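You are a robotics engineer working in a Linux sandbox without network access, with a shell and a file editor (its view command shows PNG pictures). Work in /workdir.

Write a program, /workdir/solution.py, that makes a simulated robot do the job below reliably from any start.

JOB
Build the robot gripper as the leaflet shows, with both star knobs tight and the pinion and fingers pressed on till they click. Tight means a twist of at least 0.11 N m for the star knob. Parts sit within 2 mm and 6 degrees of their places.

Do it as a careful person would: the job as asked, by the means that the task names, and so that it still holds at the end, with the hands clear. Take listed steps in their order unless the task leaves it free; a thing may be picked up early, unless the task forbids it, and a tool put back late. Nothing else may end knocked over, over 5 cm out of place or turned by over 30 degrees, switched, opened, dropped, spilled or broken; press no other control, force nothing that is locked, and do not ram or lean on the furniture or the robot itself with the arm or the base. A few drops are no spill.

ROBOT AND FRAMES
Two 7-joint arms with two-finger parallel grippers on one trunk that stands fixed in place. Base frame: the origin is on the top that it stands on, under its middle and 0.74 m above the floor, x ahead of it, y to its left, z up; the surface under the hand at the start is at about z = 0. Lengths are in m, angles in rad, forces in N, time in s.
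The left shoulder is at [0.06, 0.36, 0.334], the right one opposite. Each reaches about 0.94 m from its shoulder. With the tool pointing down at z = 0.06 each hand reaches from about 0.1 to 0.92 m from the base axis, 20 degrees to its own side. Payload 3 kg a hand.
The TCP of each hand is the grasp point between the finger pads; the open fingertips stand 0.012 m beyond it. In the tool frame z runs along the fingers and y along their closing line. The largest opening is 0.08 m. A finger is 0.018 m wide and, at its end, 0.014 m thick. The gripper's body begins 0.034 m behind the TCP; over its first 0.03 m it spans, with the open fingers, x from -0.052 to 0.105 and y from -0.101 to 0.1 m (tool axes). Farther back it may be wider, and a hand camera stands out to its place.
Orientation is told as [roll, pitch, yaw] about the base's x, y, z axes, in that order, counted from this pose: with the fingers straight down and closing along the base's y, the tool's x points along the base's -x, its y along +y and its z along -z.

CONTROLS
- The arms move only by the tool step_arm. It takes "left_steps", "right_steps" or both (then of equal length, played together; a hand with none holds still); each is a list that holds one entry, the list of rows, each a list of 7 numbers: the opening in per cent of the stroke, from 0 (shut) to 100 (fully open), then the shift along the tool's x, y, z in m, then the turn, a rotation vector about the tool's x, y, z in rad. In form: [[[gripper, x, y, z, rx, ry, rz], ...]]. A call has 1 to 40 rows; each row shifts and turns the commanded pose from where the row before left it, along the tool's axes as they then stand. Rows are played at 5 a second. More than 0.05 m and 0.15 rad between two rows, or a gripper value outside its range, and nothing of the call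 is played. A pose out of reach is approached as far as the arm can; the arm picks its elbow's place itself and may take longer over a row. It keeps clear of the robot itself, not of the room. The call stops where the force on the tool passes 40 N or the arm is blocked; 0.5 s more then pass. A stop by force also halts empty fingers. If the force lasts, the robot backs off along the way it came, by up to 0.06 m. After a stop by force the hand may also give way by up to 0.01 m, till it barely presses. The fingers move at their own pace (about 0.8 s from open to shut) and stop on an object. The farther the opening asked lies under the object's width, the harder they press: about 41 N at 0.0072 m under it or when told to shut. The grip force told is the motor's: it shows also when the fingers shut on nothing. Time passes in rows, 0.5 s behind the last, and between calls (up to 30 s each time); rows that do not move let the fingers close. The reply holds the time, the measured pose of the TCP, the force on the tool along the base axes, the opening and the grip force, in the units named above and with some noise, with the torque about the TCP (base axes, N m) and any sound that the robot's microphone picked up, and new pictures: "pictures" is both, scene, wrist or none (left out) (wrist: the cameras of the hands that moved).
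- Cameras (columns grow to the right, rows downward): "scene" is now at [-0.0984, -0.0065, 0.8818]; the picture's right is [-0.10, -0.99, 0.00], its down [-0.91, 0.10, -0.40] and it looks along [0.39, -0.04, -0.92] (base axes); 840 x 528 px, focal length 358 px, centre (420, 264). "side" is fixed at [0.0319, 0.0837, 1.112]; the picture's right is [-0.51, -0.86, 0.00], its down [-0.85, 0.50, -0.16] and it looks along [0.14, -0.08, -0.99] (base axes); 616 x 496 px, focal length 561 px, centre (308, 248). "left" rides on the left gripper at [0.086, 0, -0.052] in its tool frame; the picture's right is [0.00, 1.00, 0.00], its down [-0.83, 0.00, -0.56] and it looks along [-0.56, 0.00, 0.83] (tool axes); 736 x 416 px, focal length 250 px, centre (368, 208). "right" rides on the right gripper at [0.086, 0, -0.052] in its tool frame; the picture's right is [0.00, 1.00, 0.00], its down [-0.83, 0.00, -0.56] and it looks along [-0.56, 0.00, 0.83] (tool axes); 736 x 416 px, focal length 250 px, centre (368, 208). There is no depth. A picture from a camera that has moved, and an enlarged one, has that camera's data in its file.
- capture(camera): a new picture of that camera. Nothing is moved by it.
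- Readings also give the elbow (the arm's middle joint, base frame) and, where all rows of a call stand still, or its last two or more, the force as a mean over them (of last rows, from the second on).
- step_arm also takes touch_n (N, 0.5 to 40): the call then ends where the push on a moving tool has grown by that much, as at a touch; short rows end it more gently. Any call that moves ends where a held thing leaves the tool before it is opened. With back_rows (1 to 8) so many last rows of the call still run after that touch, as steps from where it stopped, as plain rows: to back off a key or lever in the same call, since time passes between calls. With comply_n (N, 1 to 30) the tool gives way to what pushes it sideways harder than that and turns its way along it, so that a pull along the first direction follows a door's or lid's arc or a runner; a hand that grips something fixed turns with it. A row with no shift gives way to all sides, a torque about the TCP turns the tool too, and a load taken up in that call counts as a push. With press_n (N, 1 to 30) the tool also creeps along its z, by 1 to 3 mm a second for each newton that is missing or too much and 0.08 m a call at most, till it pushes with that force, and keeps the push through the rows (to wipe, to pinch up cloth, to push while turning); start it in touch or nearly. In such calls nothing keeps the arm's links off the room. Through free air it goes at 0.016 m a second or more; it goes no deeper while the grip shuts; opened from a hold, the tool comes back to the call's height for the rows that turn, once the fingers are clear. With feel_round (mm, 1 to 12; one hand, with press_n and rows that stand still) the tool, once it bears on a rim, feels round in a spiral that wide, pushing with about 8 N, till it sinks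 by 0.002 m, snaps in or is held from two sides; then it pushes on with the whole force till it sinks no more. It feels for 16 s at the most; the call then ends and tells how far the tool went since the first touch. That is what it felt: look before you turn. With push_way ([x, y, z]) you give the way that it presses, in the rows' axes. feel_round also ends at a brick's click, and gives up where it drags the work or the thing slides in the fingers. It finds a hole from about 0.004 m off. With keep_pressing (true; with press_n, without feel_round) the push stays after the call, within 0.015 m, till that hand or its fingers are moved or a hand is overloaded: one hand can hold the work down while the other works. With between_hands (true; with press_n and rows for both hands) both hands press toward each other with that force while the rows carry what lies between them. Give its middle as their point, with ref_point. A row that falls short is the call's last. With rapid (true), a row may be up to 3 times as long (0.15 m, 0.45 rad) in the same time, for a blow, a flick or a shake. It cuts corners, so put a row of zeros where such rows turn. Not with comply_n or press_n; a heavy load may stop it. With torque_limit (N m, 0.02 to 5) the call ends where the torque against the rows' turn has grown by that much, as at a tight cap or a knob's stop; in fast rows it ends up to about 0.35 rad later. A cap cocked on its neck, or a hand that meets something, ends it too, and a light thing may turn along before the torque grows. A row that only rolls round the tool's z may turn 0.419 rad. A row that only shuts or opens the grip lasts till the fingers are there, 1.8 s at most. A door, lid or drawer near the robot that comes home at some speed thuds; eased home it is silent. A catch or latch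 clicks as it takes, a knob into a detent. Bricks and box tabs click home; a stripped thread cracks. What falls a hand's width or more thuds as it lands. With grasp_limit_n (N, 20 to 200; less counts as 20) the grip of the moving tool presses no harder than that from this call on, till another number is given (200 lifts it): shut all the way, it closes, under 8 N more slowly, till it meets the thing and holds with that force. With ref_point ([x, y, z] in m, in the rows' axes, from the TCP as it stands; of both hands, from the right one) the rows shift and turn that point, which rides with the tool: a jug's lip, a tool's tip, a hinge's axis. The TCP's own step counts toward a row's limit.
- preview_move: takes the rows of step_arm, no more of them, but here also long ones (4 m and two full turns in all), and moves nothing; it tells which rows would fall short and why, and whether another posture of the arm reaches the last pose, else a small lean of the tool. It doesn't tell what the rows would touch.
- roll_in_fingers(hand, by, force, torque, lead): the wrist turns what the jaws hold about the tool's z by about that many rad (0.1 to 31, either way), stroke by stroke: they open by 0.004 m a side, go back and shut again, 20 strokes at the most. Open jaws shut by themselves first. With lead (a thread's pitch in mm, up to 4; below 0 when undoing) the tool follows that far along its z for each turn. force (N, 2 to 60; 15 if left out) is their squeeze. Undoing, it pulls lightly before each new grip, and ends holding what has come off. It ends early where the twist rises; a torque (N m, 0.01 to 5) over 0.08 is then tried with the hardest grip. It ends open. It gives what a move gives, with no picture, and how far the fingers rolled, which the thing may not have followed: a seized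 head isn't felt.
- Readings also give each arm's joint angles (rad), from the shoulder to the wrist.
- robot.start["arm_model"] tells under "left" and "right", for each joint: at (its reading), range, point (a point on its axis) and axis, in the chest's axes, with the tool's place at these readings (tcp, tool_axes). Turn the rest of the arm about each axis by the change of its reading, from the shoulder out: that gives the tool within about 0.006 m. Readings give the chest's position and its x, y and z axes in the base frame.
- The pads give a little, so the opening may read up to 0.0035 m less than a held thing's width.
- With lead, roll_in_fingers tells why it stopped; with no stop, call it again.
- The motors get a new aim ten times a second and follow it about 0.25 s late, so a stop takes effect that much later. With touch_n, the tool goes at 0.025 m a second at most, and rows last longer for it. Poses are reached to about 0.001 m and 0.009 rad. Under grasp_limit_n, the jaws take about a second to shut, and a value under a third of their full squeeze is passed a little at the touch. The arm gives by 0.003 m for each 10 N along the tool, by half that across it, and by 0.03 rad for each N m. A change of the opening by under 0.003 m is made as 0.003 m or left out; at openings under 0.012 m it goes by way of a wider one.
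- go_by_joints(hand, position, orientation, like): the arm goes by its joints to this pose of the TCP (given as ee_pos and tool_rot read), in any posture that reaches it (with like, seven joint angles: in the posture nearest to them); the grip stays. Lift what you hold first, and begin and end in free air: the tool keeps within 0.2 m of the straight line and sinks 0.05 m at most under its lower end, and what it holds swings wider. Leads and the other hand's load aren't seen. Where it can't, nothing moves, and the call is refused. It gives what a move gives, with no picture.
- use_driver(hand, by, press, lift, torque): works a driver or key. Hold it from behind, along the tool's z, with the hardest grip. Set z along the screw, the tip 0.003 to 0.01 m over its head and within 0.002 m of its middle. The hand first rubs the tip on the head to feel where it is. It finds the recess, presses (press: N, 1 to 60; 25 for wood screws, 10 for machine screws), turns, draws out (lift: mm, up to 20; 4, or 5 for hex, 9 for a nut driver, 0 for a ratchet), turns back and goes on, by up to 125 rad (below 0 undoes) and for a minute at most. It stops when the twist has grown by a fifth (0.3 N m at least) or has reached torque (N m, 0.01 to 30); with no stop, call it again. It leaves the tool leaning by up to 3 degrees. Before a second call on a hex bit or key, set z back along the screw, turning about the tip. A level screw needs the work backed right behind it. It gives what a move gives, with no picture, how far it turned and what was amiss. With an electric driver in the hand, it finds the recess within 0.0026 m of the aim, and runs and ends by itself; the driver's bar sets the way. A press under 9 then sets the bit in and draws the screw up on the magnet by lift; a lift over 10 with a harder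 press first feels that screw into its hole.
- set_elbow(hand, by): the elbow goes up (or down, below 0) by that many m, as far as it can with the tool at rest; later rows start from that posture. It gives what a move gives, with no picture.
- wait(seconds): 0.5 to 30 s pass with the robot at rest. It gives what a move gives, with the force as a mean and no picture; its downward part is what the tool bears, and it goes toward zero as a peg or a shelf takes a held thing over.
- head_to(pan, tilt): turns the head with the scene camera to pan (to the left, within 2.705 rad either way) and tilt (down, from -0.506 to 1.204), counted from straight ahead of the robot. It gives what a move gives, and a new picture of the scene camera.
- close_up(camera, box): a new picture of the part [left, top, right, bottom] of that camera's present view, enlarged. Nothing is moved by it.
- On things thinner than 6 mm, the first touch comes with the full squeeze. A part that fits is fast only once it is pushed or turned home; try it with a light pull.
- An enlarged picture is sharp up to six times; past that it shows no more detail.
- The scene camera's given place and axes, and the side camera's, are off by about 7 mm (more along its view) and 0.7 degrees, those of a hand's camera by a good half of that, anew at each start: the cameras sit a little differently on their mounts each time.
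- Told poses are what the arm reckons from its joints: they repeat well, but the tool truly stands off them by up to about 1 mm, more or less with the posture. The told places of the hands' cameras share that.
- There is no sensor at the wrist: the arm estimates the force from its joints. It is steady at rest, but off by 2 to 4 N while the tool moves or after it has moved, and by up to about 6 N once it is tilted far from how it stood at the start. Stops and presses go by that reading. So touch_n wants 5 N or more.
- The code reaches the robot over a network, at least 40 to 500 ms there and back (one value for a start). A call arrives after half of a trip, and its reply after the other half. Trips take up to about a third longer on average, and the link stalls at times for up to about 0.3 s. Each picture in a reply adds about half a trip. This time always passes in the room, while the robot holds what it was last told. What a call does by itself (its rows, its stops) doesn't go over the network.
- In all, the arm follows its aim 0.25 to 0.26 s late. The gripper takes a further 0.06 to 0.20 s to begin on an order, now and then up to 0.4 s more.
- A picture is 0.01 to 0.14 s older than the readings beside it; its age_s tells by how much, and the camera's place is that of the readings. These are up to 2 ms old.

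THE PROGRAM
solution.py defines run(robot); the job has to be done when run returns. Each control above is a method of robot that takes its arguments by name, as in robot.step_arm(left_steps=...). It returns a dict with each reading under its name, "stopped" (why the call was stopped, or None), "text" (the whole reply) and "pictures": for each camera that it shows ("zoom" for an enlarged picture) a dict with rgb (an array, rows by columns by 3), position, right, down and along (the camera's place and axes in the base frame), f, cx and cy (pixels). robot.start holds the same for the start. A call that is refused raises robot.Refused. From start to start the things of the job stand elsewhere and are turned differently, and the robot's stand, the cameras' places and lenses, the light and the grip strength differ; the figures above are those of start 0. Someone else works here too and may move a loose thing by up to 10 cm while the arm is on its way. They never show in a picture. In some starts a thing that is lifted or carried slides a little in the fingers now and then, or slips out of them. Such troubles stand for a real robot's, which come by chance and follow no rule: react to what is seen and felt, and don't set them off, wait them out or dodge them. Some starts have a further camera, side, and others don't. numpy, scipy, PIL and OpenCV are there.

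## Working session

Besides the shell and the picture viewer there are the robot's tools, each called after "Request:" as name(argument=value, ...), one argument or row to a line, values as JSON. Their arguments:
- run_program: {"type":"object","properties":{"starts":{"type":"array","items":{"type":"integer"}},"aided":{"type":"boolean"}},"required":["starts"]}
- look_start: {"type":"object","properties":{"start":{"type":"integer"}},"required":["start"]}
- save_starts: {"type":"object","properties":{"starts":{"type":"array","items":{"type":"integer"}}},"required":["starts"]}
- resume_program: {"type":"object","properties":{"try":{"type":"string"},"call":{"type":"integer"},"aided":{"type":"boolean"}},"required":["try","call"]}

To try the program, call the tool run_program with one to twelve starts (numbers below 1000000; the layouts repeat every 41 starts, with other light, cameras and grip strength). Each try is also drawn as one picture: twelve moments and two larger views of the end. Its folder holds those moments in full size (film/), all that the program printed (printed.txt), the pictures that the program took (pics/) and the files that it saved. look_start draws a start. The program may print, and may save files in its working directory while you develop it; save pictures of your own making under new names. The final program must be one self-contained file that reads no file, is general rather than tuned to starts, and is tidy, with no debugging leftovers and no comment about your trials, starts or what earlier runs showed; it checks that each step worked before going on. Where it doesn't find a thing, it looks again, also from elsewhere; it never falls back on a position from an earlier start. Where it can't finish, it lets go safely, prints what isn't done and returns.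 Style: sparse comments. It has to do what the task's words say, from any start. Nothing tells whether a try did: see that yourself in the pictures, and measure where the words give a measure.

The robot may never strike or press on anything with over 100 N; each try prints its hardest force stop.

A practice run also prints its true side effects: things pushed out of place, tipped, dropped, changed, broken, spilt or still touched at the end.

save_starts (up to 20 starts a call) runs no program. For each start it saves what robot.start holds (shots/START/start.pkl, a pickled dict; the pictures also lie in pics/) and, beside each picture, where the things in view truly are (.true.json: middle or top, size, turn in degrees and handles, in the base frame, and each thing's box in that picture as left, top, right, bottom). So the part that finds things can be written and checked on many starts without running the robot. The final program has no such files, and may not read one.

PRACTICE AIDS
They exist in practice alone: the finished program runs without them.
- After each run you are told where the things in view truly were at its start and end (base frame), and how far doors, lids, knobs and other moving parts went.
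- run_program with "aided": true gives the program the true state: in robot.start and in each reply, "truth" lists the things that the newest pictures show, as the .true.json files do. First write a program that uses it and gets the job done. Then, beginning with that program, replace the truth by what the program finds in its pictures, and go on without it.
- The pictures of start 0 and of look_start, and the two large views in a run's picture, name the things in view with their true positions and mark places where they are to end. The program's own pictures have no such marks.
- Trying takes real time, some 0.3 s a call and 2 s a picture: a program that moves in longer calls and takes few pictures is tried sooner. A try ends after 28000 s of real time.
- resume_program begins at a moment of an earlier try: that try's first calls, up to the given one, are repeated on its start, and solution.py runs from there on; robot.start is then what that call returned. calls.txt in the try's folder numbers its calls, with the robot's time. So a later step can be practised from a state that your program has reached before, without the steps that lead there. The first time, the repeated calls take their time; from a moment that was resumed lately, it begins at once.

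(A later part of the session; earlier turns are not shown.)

Request:
run_program(
  starts=[1047,1048,1012,1013,1014,1015,1016,1017,1018,1019,1020,1021],
)

```text
start 1047: the program ran to its end; ended at 1470 s after 597 calls; force stops 1, the hardest at 40 N; side effects: none; picture: runs/045_start1047/film.png
truly, at the start (base frame, m): gripper body middle [0.143, -0.067, 0.03], turned -169.0 degrees; servo middle [0.028, -0.176, 0.021], turned 135.0 degrees; slotted cover middle [0.382, -0.297, 0.015], turned -90.0 degrees; toothed rack middle [0.215, 0.076, 0.018], turned 64.0 degrees; spacer middle [0.252, -0.124, 0.009], turned 67.0 degrees; finger tip middle [0.309, -0.226, 0.014], turned -9.0 degrees; toothed rack middle [0.383, -0.024, 0.018], turned -48.0 degrees; spacer middle [0.143, 0.136, 0.009], turned 61.0 degrees; finger tip middle [0.354, -0.191, 0.014], turned 170.0 degrees; pinion middle [0.318, 0.201, 0.004], turned 97.0 degrees; star knob middle [0.226, -0.347, 0.007], turned 176.0 degrees; gripper finger middle [0.284, 0.011, 0.007], turned -140.0 degrees; star knob middle [0.106, -0.154, 0.007], turned 53.0 degrees; gripper finger middle [0.322, -0.115, 0.007], turned 58.0 degrees; leaflet middle [0.575, -0.033, 0.133], turned -90.0 degrees; gearbox cover middle [0.35, 0.525, 0.012], turned -85.0 degrees
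truly, at the end (base frame, m): gripper body middle [0.398, 0.202, 0.03], turned -92.0 degrees; servo middle [0.398, 0.212, 0.025], turned -92.0 degrees; slotted cover middle [0.398, 0.202, 0.05], turned -92.0 degrees; toothed rack middle [0.415, 0.202, 0.048], turned 88.0 degrees; spacer middle [0.4, 0.266, 0.039], turned 157.0 degrees; finger tip middle [0.397, 0.233, 0.1], turned 88.0 degrees; toothed rack middle [0.381, 0.203, 0.048], turned -92.0 degrees; spacer middle [0.396, 0.138, 0.039], turned 36.0 degrees; finger tip middle [0.398, 0.173, 0.1], turned -91.0 degrees; pinion middle [0.398, 0.202, 0.044], turned 89.0 degrees; star knob middle [0.4, 0.266, 0.059], turned -95.0 degrees; gripper finger middle [0.407, 0.232, 0.082], turned 88.0 degrees; star knob middle [0.396, 0.138, 0.059], turned -47.0 degrees; gripper finger middle [0.389, 0.173, 0.082], turned -91.0 degrees; carton of orange filament middle [0.41, -0.576, 0.105], turned -85.0 degrees; carton of grey filament middle [0.41, -0.57, 0.035], turned -92.0 degrees
The gripper is built.

start 1048: the program ran to its end; ended at 1411 s after 572 calls; force stops 0; side effects: none; picture: runs/045_start1048/film.png
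truly, at the start (base frame, m): gripper body middle [0.313, -0.098, 0.03], turned -10.0 degrees; servo middle [0.264, 0.061, 0.021], turned -43.0 degrees; slotted cover middle [0.425, -0.235, 0.015], turned -90.0 degrees; toothed rack middle [0.104, 0.187, 0.018], turned 100.0 degrees; spacer middle [0.384, -0.024, 0.009], turned -8.0 degrees; finger tip middle [0.456, -0.128, 0.014], turned 141.0 degrees; toothed rack middle [0.186, 0.003, 0.018], turned -38.0 degrees; spacer middle [0.469, 0.072, 0.009], turned -174.0 degrees; finger tip middle [0.334, -0.285, 0.014], turned -72.0 degrees; pinion middle [0.452, 0.13, 0.004], turned 113.0 degrees; star knob middle [0.053, -0.193, 0.007], turned -94.0 degrees; gripper finger middle [0.259, -0.264, 0.007], turned -120.0 degrees; star knob middle [0.348, 0.012, 0.007], turned 96.0 degrees; gripper finger middle [0.275, -0.358, 0.007], turned -148.0 degrees; leaflet middle [0.62, -0.052, 0.133], turned -90.0 degrees; carton of orange filament middle [0.46, -0.526, 0.105], turned -85.0 degrees
truly, at the end (base frame, m): gripper body middle [0.361, 0.161, 0.03], turned -89.0 degrees; servo middle [0.361, 0.171, 0.025], turned -89.0 degrees; slotted cover middle [0.361, 0.162, 0.05], turned -89.0 degrees; toothed rack middle [0.378, 0.161, 0.048], turned 91.0 degrees; spacer middle [0.362, 0.098, 0.039], turned -6.0 degrees; finger tip middle [0.363, 0.131, 0.1], turned 91.0 degrees; toothed rack middle [0.344, 0.161, 0.048], turned -89.0 degrees; spacer middle [0.36, 0.225, 0.039], turned -149.0 degrees; finger tip middle [0.36, 0.191, 0.1], turned -89.0 degrees; pinion middle [0.361, 0.161, 0.044], turned 114.0 degrees; star knob middle [0.36, 0.225, 0.059], turned -116.0 degrees; gripper finger middle [0.354, 0.131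, 0.082], turned -89.0 degrees; star knob middle [0.362, 0.097, 0.059], turned -47.0 degrees; gripper finger middle [0.369, 0.191, 0.082], turned 91.0 degrees; carton of orange filament middle [0.46, -0.526, 0.105], turned -85.0 degrees; gearbox cover middle [0.4, 0.575, 0.012], turned -85.0 degrees
The gripper is built.

start 1012: the program ran to its end; ended at 1838 s after 676 calls; force stops 3, the hardest at 64 N; side effects: none; picture: runs/045_start1012/film.png
truly, at the start (base frame, m): gripper body middle [0.304, 0.157, 0.03], turned 73.0 degrees; servo middle [0.112, 0.025, 0.021], turned -21.0 degrees; slotted cover middle [0.321, -0.235, 0.015], turned -91.0 degrees; toothed rack middle [0.401, 0.183, 0.018], turned -110.0 degrees; spacer middle [0.082, 0.156, 0.009], turned -53.0 degrees; finger tip middle [0.184, -0.092, 0.014], turned -119.0 degrees; toothed rack middle [0.292, 0.008, 0.018], turned 4.0 degrees; spacer middle [0.276, -0.038, 0.009], turned -136.0 degrees; finger tip middle [0.153, -0.209, 0.014], turned -146.0 degrees; pinion middle [0.107, -0.175, 0.004], turned -57.0 degrees; star knob middle [0.17, -0.15, 0.007], turned -35.0 degrees; gripper finger middle [0.011, -0.142, 0.007], turned -93.0 degrees; star knob middle [0.128, -0.063, 0.007], turned 157.0 degrees; gripper finger middle [0.252, -0.11, 0.007], turned -136.0 degrees; leaflet middle [0.533, -0.083, 0.133], turned -90.0 degrees
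truly, at the end (base frame, m): gripper body middle [0.321, 0.059, 0.03], turned 90.0 degrees; servo middle [0.321, 0.048, 0.025], turned 91.0 degrees; slotted cover middle [0.321, 0.059, 0.05], turned -89.0 degrees; toothed rack middle [0.304, 0.058, 0.048], turned -90.0 degrees; spacer middle [0.321, -0.005, 0.039], turned -96.0 degrees; finger tip middle [0.319, 0.089, 0.1], turned 91.0 degrees; toothed rack middle [0.338, 0.059, 0.048], turned 91.0 degrees; spacer middle [0.32, 0.123, 0.039], turned -112.0 degrees; finger tip middle [0.323, 0.029, 0.1], turned -89.0 degrees; pinion middle [0.321, 0.058, 0.044], turned 1.0 degrees; star knob middle [0.32, 0.123, 0.059], turned -30.0 degrees; gripper finger middle [0.313, 0.028, 0.082], turned -89.0 degrees; star knob middle [0.321, -0.005, 0.059], turned 87.0 degrees; gripper finger middle [0.329, 0.089, 0.082], turned 91.0 degrees; carton of orange filament middle [0.36, -0.526, 0.105], turned -85.0 degrees; carton of grey filament middle [0.36, -0.52, 0.035], turned -92.0 degrees
The gripper is built.

start 1013: the program ran to its end; ended at 1691 s after 598 calls; force stops 0; side effects: none; picture: runs/045_start1013/film.png
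truly, at the start (base frame, m): gripper body middle [0.287, 0.095, 0.03], turned -57.0 degrees; servo middle [0.219, -0.26, 0.021], turned -178.0 degrees; slotted cover middle [0.428, -0.335, 0.015], turned -96.0 degrees; toothed rack middle [0.525, 0.09, 0.018], turned 52.0 degrees; spacer middle [0.356, -0.078, 0.009], turned 123.0 degrees; finger tip middle [0.181, -0.184, 0.014], turned -70.0 degrees; toothed rack middle [0.287, -0.187, 0.018], turned 89.0 degrees; spacer middle [0.484, -0.149, 0.009], turned -57.0 degrees; finger tip middle [0.25, -0.49, 0.014], turned -58.0 degrees; pinion middle [0.294, -0.073, 0.004], turned -172.0 degrees; star knob middle [0.213, -0.103, 0.007], turned 155.0 degrees; gripper finger middle [0.322, -0.145, 0.008], turned -155.0 degrees; star knob middle [0.168, 0.058, 0.007], turned 5.0 degrees; gripper finger middle [0.174, -0.524, 0.007], turned 133.0 degrees; leaflet middle [0.614, -0.183, 0.133], turned -90.0 degrees; gearbox cover middle [0.4, 0.475, 0.012], turned -85.0 degrees
truly, at the end (base frame, m): gripper body middle [0.34, 0.081, 0.03], turned -91.0 degrees; servo middle [0.34, 0.091, 0.025], turned -91.0 degrees; slotted cover middle [0.34, 0.082, 0.05], turned -91.0 degrees; toothed rack middle [0.322, 0.081, 0.048], turned -91.0 degrees; spacer middle [0.338, 0.017, 0.039], turned 143.0 degrees; finger tip middle [0.341, 0.051, 0.1], turned -91.0 degrees; toothed rack middle [0.357, 0.081, 0.048], turned 89.0 degrees; spacer middle [0.341, 0.146, 0.039], turned -38.0 degrees; finger tip middle [0.338, 0.112, 0.1], turned -91.0 degrees; pinion middle [0.34, 0.081, 0.044], turned -159.0 degrees; star knob middle [0.338, 0.017, 0.059], turned 3.0 degrees; gripper finger middle [0.331, 0.051, 0.082], turned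 -91.0 degrees; star knob middle [0.341, 0.145, 0.059], turned 129.0 degrees; gripper finger middle [0.348, 0.111, 0.082], turned 89.0 degrees; carton of orange filament middle [0.46, -0.626, 0.105], turned -85.0 degrees; carton of grey filament middle [0.46, -0.62, 0.035], turned -92.0 degrees
The gripper is built.

start 1014: the program ran to its end; ended at 1552 s after 590 calls; force stops 2, the hardest at 59 N; side effects: none; picture: runs/045_start1014/film.png
truly, at the start (base frame, m): gripper body middle [0.335, -0.086, 0.03], turned -90.0 degrees; servo middle [0.43, 0.021, 0.021], turned -21.0 degrees; slotted cover middle [0.435, -0.273, 0.015], turned -92.0 degrees; toothed rack middle [0.397, 0.11, 0.018], turned -105.0 degrees; spacer middle [0.462, -0.036, 0.009], turned 25.0 degrees; finger tip middle [0.159, -0.221, 0.014], turned -21.0 degrees; toothed rack middle [0.225, 0.072, 0.018], turned -55.0 degrees; spacer middle [0.269, 0.199, 0.009], turned -155.0 degrees; finger tip middle [0.245, -0.253, 0.014], turned -74.0 degrees; pinion middle [0.438, -0.134, 0.004], turned -46.0 degrees; star knob middle [0.135, -0.265, 0.007], turned -151.0 degrees; gripper finger middle [0.265, -0.049, 0.007], turned 84.0 degrees; star knob middle [0.289, -0.223, 0.007], turned 149.0 degrees; gripper finger middle [0.229, -0.36, 0.007], turned 99.0 degrees; leaflet middle [0.615, -0.039, 0.133], turned -87.0 degrees; carton of orange filament middle [0.46, -0.576, 0.105], turned -85.0 degrees
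truly, at the end (base frame, m): gripper body middle [0.337, -0.086, 0.03], turned -90.0 degrees; servo middle [0.337, -0.075, 0.025], turned -89.0 degrees; slotted cover middle [0.337, -0.086, 0.05], turned -90.0 degrees; toothed rack middle [0.32, -0.086, 0.048], turned -90.0 degrees; spacer middle [0.337, -0.149, 0.039], turned 1.0 degrees; finger tip middle [0.337, -0.054, 0.1], turned 90.0 degrees; toothed rack middle [0.354, -0.085, 0.048], turned 90.0 degrees; spacer middle [0.337, -0.021, 0.039], turned 158.0 degrees; finger tip middle [0.339, -0.116, 0.1], turned -90.0 degrees; pinion middle [0.337, -0.085, 0.044], turned -44.0 degrees; star knob middle [0.337, -0.022, 0.059], turned 156.0 degrees; gripper finger middle [0.329, -0.116, 0.082], turned -91.0 degrees; star knob middle [0.337, -0.15, 0.059], turned 16.0 degrees; gripper finger middle [0.346, -0.055, 0.082], turned 90.0 degrees; carton of orange filament middle [0.46, -0.576, 0.105], turned -85.0 degrees; gearbox cover middle [0.4, 0.525, 0.012], turned -85.0 degrees
The gripper is built.

start 1015: the program ran to its end; ended at 1517 s after 580 calls; force stops 1, the hardest at 40 N; side effects: none; picture: runs/045_start1015/film.png
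truly, at the start (base frame, m): gripper body middle [0.373, -0.03, 0.03], turned 154.0 degrees; servo middle [0.384, 0.165, 0.021], turned 160.0 degrees; slotted cover middle [0.425, -0.235, 0.015], turned -90.0 degrees; toothed rack middle [0.459, 0.236, 0.018], turned -100.0 degrees; spacer middle [0.391, 0.076, 0.009], turned -159.0 degrees; finger tip middle [0.148, -0.17, 0.014], turned 123.0 degrees; toothed rack middle [0.162, 0.031, 0.018], turned -81.0 degrees; spacer middle [0.204, -0.063, 0.009], turned -50.0 degrees; finger tip middle [0.268, -0.117, 0.014], turned 84.0 degrees; pinion middle [0.254, 0.269, 0.004], turned -42.0 degrees; star knob middle [0.491, -0.154, 0.007], turned -128.0 degrees; gripper finger middle [0.294, -0.245, 0.007], turned 4.0 degrees; star knob middle [0.319, -0.365, 0.007], turned 82.0 degrees; gripper finger middle [0.124, -0.085, 0.007], turned -18.0 degrees; leaflet middle [0.626, -0.092, 0.133], turned -91.0 degrees; carton of orange filament middle [0.46, -0.526, 0.105], turned -85.0 degrees
truly, at the end (base frame, m): gripper body middle [0.304, 0.018, 0.03], turned 90.0 degrees; servo middle [0.304, 0.008, 0.025], turned 89.0 degrees; slotted cover middle [0.304, 0.018, 0.05], turned -90.0 degrees; toothed rack middle [0.321, 0.018, 0.048], turned 89.0 degrees; spacer middle [0.305, 0.082, 0.039], turned -163.0 degrees; finger tip middle [0.305, -0.012, 0.1], turned 90.0 degrees; toothed rack middle [0.287, 0.018, 0.048], turned -90.0 degrees; spacer middle [0.303, -0.046, 0.039], turned -50.0 degrees; finger tip middle [0.302, 0.049, 0.1], turned 89.0 degrees; pinion middle [0.304, 0.018, 0.044], turned -113.0 degrees; star knob middle [0.304, 0.082, 0.059], turned 133.0 degrees; gripper finger middle [0.295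, -0.012, 0.082], turned -90.0 degrees; star knob middle [0.304, -0.046, 0.059], turned -95.0 degrees; gripper finger middle [0.312, 0.048, 0.082], turned 89.0 degrees; carton of orange filament middle [0.46, -0.526, 0.105], turned -85.0 degrees; thumb nut middle [0.3, 0.52, 0.007], turned -90.0 degrees
The gripper is built.

start 1016: the program ran to its end; ended at 1518 s after 640 calls; force stops 0; side effects: none; picture: runs/045_start1016/film.png
truly, at the start (base frame, m): gripper body middle [0.363, 0.178, 0.03], turned 51.0 degrees; servo middle [0.336, 0.317, 0.021], turned 156.0 degrees; slotted cover middle [0.427, -0.149, 0.015], turned -86.0 degrees; toothed rack middle [0.075, 0.224, 0.018], turned 173.0 degrees; spacer middle [0.105, 0.059, 0.009], turned -135.0 degrees; finger tip middle [0.225, -0.073, 0.014], turned 159.0 degrees; toothed rack middle [0.47, 0.168, 0.018], turned -98.0 degrees; spacer middle [0.349, 0.378, 0.009], turned 177.0 degrees; finger tip middle [0.224, 0.094, 0.014], turned 130.0 degrees; pinion middle [0.462, 0.312, 0.004], turned -57.0 degrees; star knob middle [0.215, 0.16, 0.007], turned 134.0 degrees; gripper finger middle [0.415, 0.04, 0.007], turned 6.0 degrees; star knob middle [0.304, -0.299, 0.007], turned 68.0 degrees; gripper finger middle [0.277, -0.199, 0.007], turned 155.0 degrees; leaflet middle [0.624, 0.025, 0.133], turned -90.0 degrees; thumb nut middle [0.3, 0.56, 0.007], turned -90.0 degrees
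truly, at the end (base frame, m): gripper body middle [0.362, 0.177, 0.03], turned 50.0 degrees; servo middle [0.355, 0.17, 0.025], turned 49.0 degrees; slotted cover middle [0.362, 0.178, 0.05], turned -130.0 degrees; toothed rack middle [0.375, 0.166, 0.048], turned 50.0 degrees; spacer middle [0.403, 0.226, 0.039], turned -172.0 degrees; finger tip middle [0.382, 0.2, 0.1], turned -130.0 degrees; toothed rack middle [0.349, 0.189, 0.048], turned -130.0 degrees; spacer middle [0.32, 0.128, 0.039], turned 160.0 degrees; finger tip middle [0.343, 0.155, 0.1], turned -130.0 degrees; pinion middle [0.362, 0.178, 0.044], turned -40.0 degrees; star knob middle [0.403, 0.226, 0.059], turned 140.0 degrees; gripper finger middle [0.336, 0.161, 0.082], turned -130.0 degrees; star knob middle [0.321, 0.129, 0.059], turned -45.0 degrees; gripper finger middle [0.388, 0.194, 0.082], turned 50.0 degrees; carton of orange filament middle [0.46, -0.426, 0.105], turned -85.0 degrees; thumb nut middle [0.3, 0.56, 0.007], turned -90.0 degrees
The gripper is built.

start 1017: the program ran to its end; ended at 1642 s after 656 calls; force stops 0; side effects: none; picture: runs/045_start1017/film.png
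truly, at the start (base frame, m): gripper body middle [0.09, 0.113, 0.03], turned -98.0 degrees; servo middle [0.35, 0.081, 0.021], turned 4.0 degrees; slotted cover middle [0.42, -0.123, 0.015], turned -85.0 degrees; toothed rack middle [0.269, 0.147, 0.018], turned 172.0 degrees; spacer middle [0.452, 0.233, 0.009], turned -48.0 degrees; finger tip middle [0.288, 0.07, 0.014], turned -91.0 degrees; toothed rack middle [0.267, -0.113, 0.018], turned 48.0 degrees; spacer middle [0.4, 0.14, 0.009], turned 88.0 degrees; finger tip middle [0.336, -0.003, 0.014], turned -159.0 degrees; pinion middle [0.424, 0.023, 0.004], turned 103.0 degrees; star knob middle [0.222, 0.01, 0.007], turned 174.0 degrees; gripper finger middle [0.178, -0.069, 0.007], turned -84.0 degrees; star knob middle [0.42, 0.076, 0.007], turned -131.0 degrees; gripper finger middle [0.216, -0.247, 0.007], turned -6.0 degrees; leaflet middle [0.608, 0.085, 0.133], turned -89.0 degrees; carton of orange filament middle [0.46, -0.426, 0.105], turned -85.0 degrees
truly, at the end (base frame, m): gripper body middle [0.337, 0.264, 0.03], turned 56.0 degrees; servo middle [0.332, 0.256, 0.025], turned 56.0 degrees; slotted cover middle [0.337, 0.264, 0.05], turned -124.0 degrees; toothed rack middle [0.352, 0.255, 0.048], turned 56.0 degrees; spacer middle [0.301, 0.21, 0.039], turned -13.0 degrees; finger tip middle [0.322, 0.239, 0.1], turned -124.0 degrees; toothed rack middle [0.323, 0.274, 0.048], turned -124.0 degrees; spacer middle [0.373, 0.317, 0.039], turned 59.0 degrees; finger tip middle [0.353, 0.29, 0.1], turned -123.0 degrees; pinion middle [0.338, 0.264, 0.044], turned 80.0 degrees; star knob middle [0.301, 0.211, 0.059], turned 16.0 degrees; gripper finger middle [0.313, 0.244, 0.082], turned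 -123.0 degrees; star knob middle [0.373, 0.317, 0.059], turned -22.0 degrees; gripper finger middle [0.361, 0.285, 0.082], turned 56.0 degrees; carton of orange filament middle [0.46, -0.426, 0.105], turned -85.0 degrees; thumb nut middle [0.3, 0.56, 0.007], turned -90.0 degrees
The gripper is built.

start 1018: the program ran to its end; ended at 1574 s after 601 calls; force stops 0; side effects: none; picture: runs/045_start1018/film.png
truly, at the start (base frame, m): gripper body middle [0.302, -0.005, 0.03], turned -172.0 degrees; servo middle [0.371, 0.129, 0.021], turned -14.0 degrees; slotted cover middle [0.43, -0.123, 0.015], turned -92.0 degrees; toothed rack middle [0.318, 0.201, 0.018], turned -46.0 degrees; spacer middle [0.23, 0.06, 0.009], turned 172.0 degrees; finger tip middle [0.492, -0.086, 0.014], turned 43.0 degrees; toothed rack middle [0.185, 0.282, 0.018], turned 104.0 degrees; spacer middle [0.395, 0.091, 0.009], turned -87.0 degrees; finger tip middle [0.39, -0.226, 0.014], turned -148.0 degrees; pinion middle [0.1, 0.211, 0.004], turned 26.0 degrees; star knob middle [0.497, -0.168, 0.007], turned 116.0 degrees; gripper finger middle [0.048, -0.097, 0.007], turned 30.0 degrees; star knob middle [0.118, -0.132, 0.007], turned 7.0 degrees; gripper finger middle [0.13, 0.047, 0.007], turned 28.0 degrees; leaflet middle [0.627, 0.064, 0.133], turned -90.0 degrees; thumb nut middle [0.3, 0.56, 0.007], turned -90.0 degrees
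truly, at the end (base frame, m): gripper body middle [0.323, -0.021, 0.03], turned 84.0 degrees; servo middle [0.321, -0.031, 0.025], turned 84.0 degrees; slotted cover middle [0.322, -0.021, 0.05], turned -96.0 degrees; toothed rack middle [0.339, -0.023, 0.048], turned 84.0 degrees; spacer middle [0.315, -0.084, 0.039], turned 143.0 degrees; finger tip middle [0.321, -0.051, 0.1], turned 84.0 degrees; toothed rack middle [0.305, -0.019, 0.048], turned -96.0 degrees; spacer middle [0.329, 0.043, 0.039], turned -81.0 degrees; finger tip middle [0.323, 0.009, 0.1], turned -96.0 degrees; pinion middle [0.323, -0.021, 0.044], turned -29.0 degrees; star knob middle [0.33, 0.043, 0.059], turned 8.0 degrees; gripper finger middle [0.311, -0.05, 0.082], turned -96.0 degrees; star knob middle [0.315, -0.084, 0.059], turned -38.0 degrees; gripper finger middle [0.333, 0.008, 0.082], turned 84.0 degrees; carton of orange filament middle [0.46, -0.426, 0.105], turned -85.0 degrees; thumb nut middle [0.3, 0.56, 0.007], turned -90.0 degrees
The gripper is built.

start 1019: the program ran to its end; ended at 1553 s after 605 calls; force stops 1, the hardest at 49 N; side effects: none; picture: runs/045_start1019/film.png
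truly, at the start (base frame, m): gripper body middle [0.159, 0.006, 0.03], turned -42.0 degrees; servo middle [0.379, 0.078, 0.021], turned 109.0 degrees; slotted cover middle [0.42, -0.135, 0.015], turned -86.0 degrees; toothed rack middle [0.468, 0.087, 0.018], turned 127.0 degrees; spacer middle [0.499, -0.117, 0.009], turned 58.0 degrees; finger tip middle [0.296, -0.215, 0.014], turned -42.0 degrees; toothed rack middle [0.304, 0.158, 0.018], turned 30.0 degrees; spacer middle [0.135, 0.148, 0.009], turned -7.0 degrees; finger tip middle [0.276, -0.287, 0.014], turned 75.0 degrees; pinion middle [0.391, 0.235, 0.004], turned -57.0 degrees; star knob middle [0.359, -0.025, 0.007], turned 74.0 degrees; gripper finger middle [0.146, -0.125, 0.007], turned -61.0 degrees; star knob middle [0.217, -0.189, 0.007], turned 11.0 degrees; gripper finger middle [0.316, -0.102, 0.007], turned -81.0 degrees; leaflet middle [0.634, 0.055, 0.133], turned -90.0 degrees; carton of orange filament middle [0.46, -0.426, 0.105], turned -85.0 degrees
truly, at the end (base frame, m): gripper body middle [0.357, 0.069, 0.03], turned -92.0 degrees; servo middle [0.357, 0.078, 0.025], turned -92.0 degrees; slotted cover middle [0.358, 0.069, 0.05], turned -92.0 degrees; toothed rack middle [0.374, 0.067, 0.048], turned 88.0 degrees; spacer middle [0.355, 0.005, 0.039], turned 31.0 degrees; finger tip middle [0.358, 0.038, 0.1], turned -92.0 degrees; toothed rack middle [0.34, 0.069, 0.048], turned -92.0 degrees; finger tip middle [0.356, 0.098, 0.1], turned 88.0 degrees; pinion middle [0.357, 0.068, 0.044], turned -69.0 degrees; star knob middle [0.355, 0.005, 0.059], turned -129.0 degrees; gripper finger middle [0.348, 0.039, 0.082], turned -92.0 degrees; star knob middle [0.359, 0.133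, 0.059], turned 158.0 degrees; gripper finger middle [0.366, 0.098, 0.082], turned 88.0 degrees; carton of orange filament middle [0.46, -0.426, 0.105], turned -85.0 degrees; thumb nut middle [0.3, 0.56, 0.007], turned -90.0 degrees; thumb nut middle [0.24, 0.56, 0.007], turned -90.0 degrees
The gripper is built.

start 1020: the program ran to its end; ended at 1865 s after 725 calls; force stops 1, the hardest at 66 N; side effects: none; picture: runs/045_start1020/film.png
truly, at the start (base frame, m): gripper body middle [0.275, 0.218, 0.03], turned -89.0 degrees; servo middle [0.433, 0.083, 0.021], turned 75.0 degrees; slotted cover middle [0.425, -0.135, 0.015], turned -90.0 degrees; toothed rack middle [0.361, 0.12, 0.018], turned -135.0 degrees; spacer middle [0.491, -0.086, 0.009], turned 26.0 degrees; finger tip middle [0.343, -0.028, 0.014], turned -65.0 degrees; toothed rack middle [0.242, 0.415, 0.018], turned -56.0 degrees; spacer middle [0.297, -0.013, 0.009], turned 155.0 degrees; finger tip middle [0.099, -0.023, 0.014], turned -176.0 degrees; pinion middle [0.162, 0.09, 0.004], turned -175.0 degrees; star knob middle [0.227, -0.054, 0.007], turned -142.0 degrees; gripper finger middle [0.28, -0.151, 0.007], turned 122.0 degrees; star knob middle [0.36, 0.044, 0.007], turned 179.0 degrees; gripper finger middle [0.046, -0.207, 0.007], turned 173.0 degrees; leaflet middle [0.624, 0.05, 0.133], turned -90.0 degrees; thumb nut middle [0.3, 0.56, 0.007], turned -90.0 degrees
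truly, at the end (base frame, m): gripper body middle [0.36, 0.2, 0.03], turned -151.0 degrees; servo middle [0.369, 0.205, 0.025], turned -151.0 degrees; slotted cover middle [0.36, 0.2, 0.05], turned 29.0 degrees; toothed rack middle [0.352, 0.215, 0.048], turned -151.0 degrees; spacer middle [0.416, 0.231, 0.039], turned 11.0 degrees; finger tip middle [0.335, 0.184, 0.1], turned 29.0 degrees; toothed rack middle [0.368, 0.185, 0.048], turned 29.0 degrees; spacer middle [0.303, 0.169, 0.039], turned 160.0 degrees; finger tip middle [0.386, 0.215, 0.1], turned -151.0 degrees; pinion middle [0.36, 0.2, 0.044], turned 141.0 degrees; star knob middle [0.416, 0.231, 0.059], turned -174.0 degrees; gripper finger middle [0.33, 0.193, 0.082], turned -151.0 degrees; star knob middle [0.304, 0.169, 0.059], turned -17.0 degrees; gripper finger middle [0.39, 0.207, 0.082], turned 29.0 degrees; carton of orange filament middle [0.46, -0.426, 0.105], turned -85.0 degrees; thumb nut middle [0.3, 0.56, 0.007], turned -90.0 degrees
The gripper is built.

start 1021: the program ran to its end; ended at 1660 s after 620 calls; force stops 0; side effects: none; picture: runs/045_start1021/film.png
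truly, at the start (base frame, m): gripper body middle [0.277, -0.094, 0.03], turned -105.0 degrees; servo middle [0.231, 0.08, 0.021], turned -75.0 degrees; slotted cover middle [0.375, -0.135, 0.015], turned -90.0 degrees; toothed rack middle [0.261, 0.312, 0.018], turned -83.0 degrees; spacer middle [0.176, 0.111, 0.009], turned -78.0 degrees; finger tip middle [0.092, 0.048, 0.014], turned -101.0 degrees; toothed rack middle [0.217, 0.244, 0.018], turned 105.0 degrees; spacer middle [0.266, 0.136, 0.009], turned -97.0 degrees; finger tip middle [0.145, 0.0, 0.014], turned -37.0 degrees; pinion middle [0.302, 0.019, 0.004], turned 105.0 degrees; star knob middle [0.345, 0.183, 0.007], turned 179.0 degrees; gripper finger middle [0.103, 0.188, 0.007], turned -179.0 degrees; star knob middle [0.23, -0.294, 0.007], turned 82.0 degrees; gripper finger middle [0.163, -0.128, 0.007], turned 109.0 degrees; leaflet middle [0.564, -0.038, 0.133], turned -89.0 degrees; carton of orange filament middle [0.41, -0.426, 0.105], turned -85.0 degrees
truly, at the end (base frame, m): gripper body middle [0.38, 0.06, 0.03], turned -91.0 degrees; servo middle [0.38, 0.07, 0.025], turned -91.0 degrees; slotted cover middle [0.38, 0.059, 0.05], turned -90.0 degrees; toothed rack middle [0.363, 0.06, 0.048], turned -91.0 degrees; spacer middle [0.382, 0.123, 0.039], turned -124.0 degrees; finger tip middle [0.381, 0.091, 0.1], turned -91.0 degrees; toothed rack middle [0.398, 0.061, 0.048], turned 89.0 degrees; spacer middle [0.38, -0.005, 0.039], turned -121.0 degrees; finger tip middle [0.382, 0.03, 0.1], turned -91.0 degrees; pinion middle [0.38, 0.06, 0.044], turned 135.0 degrees; star knob middle [0.38, -0.004, 0.059], turned 44.0 degrees; gripper finger middle [0.39, 0.091, 0.082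], turned 89.0 degrees; star knob middle [0.381, 0.124, 0.059], turned 64.0 degrees; gripper finger middle [0.372, 0.03, 0.082], turned -91.0 degrees; carton of orange filament middle [0.41, -0.426, 0.105], turned -85.0 degrees; carton of grey filament middle [0.41, -0.42, 0.035], turned -92.0 degrees
The gripper is built.
```

```bash
cd /workdir && md5sum solution.py old/final_045.py && ls runs | grep 045 && for d in runs/045_*; do echo $d; cat $d/printed.txt | tail -5; done; ls runs/045_start1019; tail -3 runs/045_start1019/calls.txt
```

```text
e9c471de33633b2d6abdb36b430337a4  solution.py
e9c471de33633b2d6abdb36b430337a4  old/final_045.py
045_start1012
045_start1013
045_start1014
045_start1015
045_start1016
045_start1017
045_start1018
045_start1019
045_start1020
045_start1021
045_start1047
045_start1048
runs/045_start1012
The gripper is built.
runs/045_start1013
The gripper is built.
runs/045_start1014
The gripper is built.
runs/045_start1015
The gripper is built.
runs/045_start1016
The gripper is built.
runs/045_start1017
The gripper is built.
runs/045_start1018
The gripper is built.
runs/045_start1019
The gripper is built.
runs/045_start1020
The gripper is built.
runs/045_start1021
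The gripper is built.
runs/045_start1047
The gripper is built.
runs/045_start1048
The gripper is built.
calls.txt
film
film.png
pics
printed.txt
solution.py
603 1547.0 s close_up
604 1550.9 s go_by_joints
605 1552.6 s go_by_joints
```

View /workdir/runs/045_start1019/film.png

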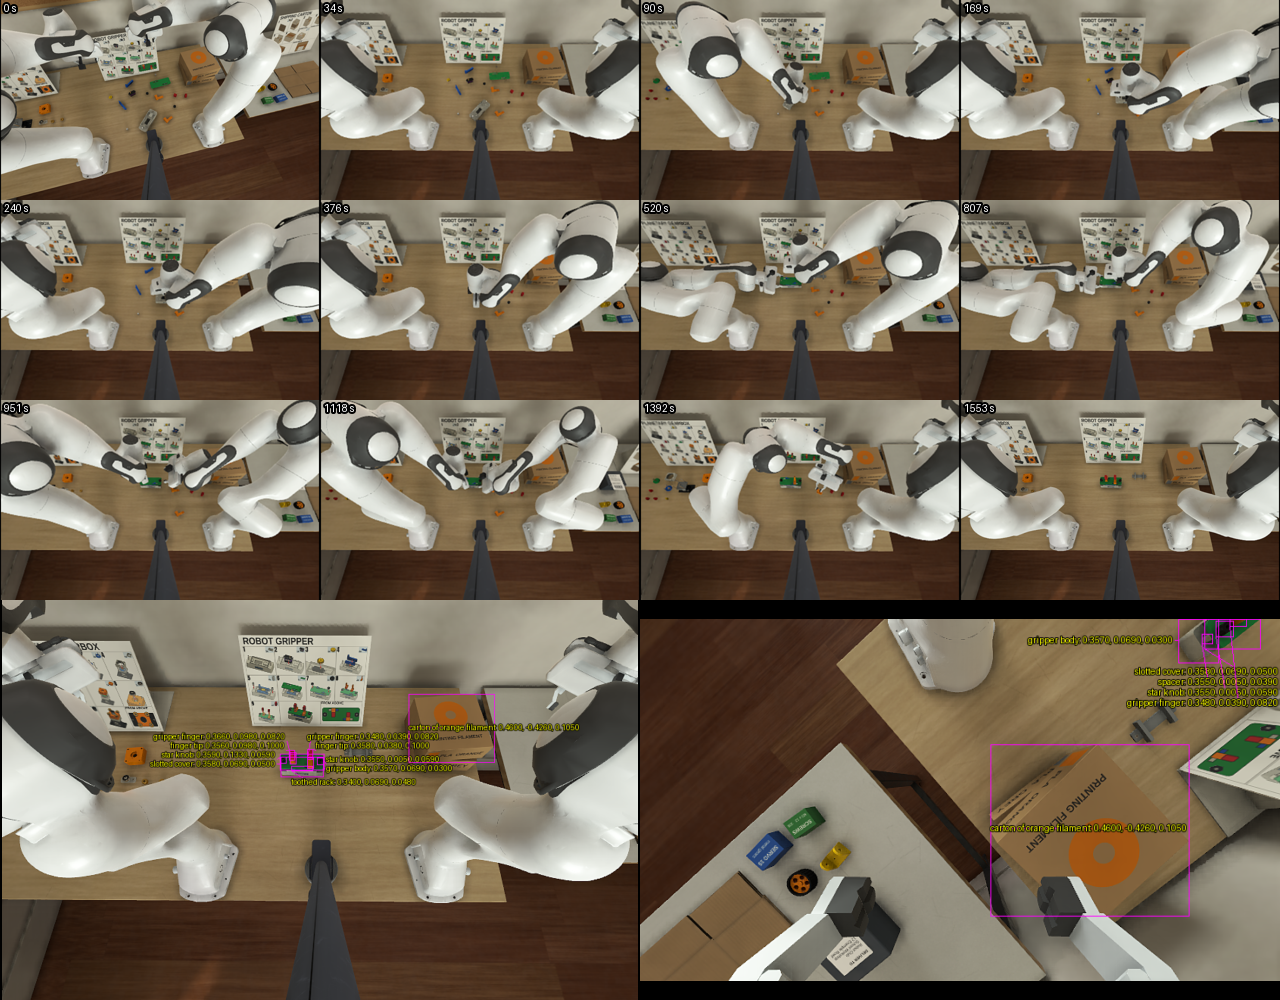

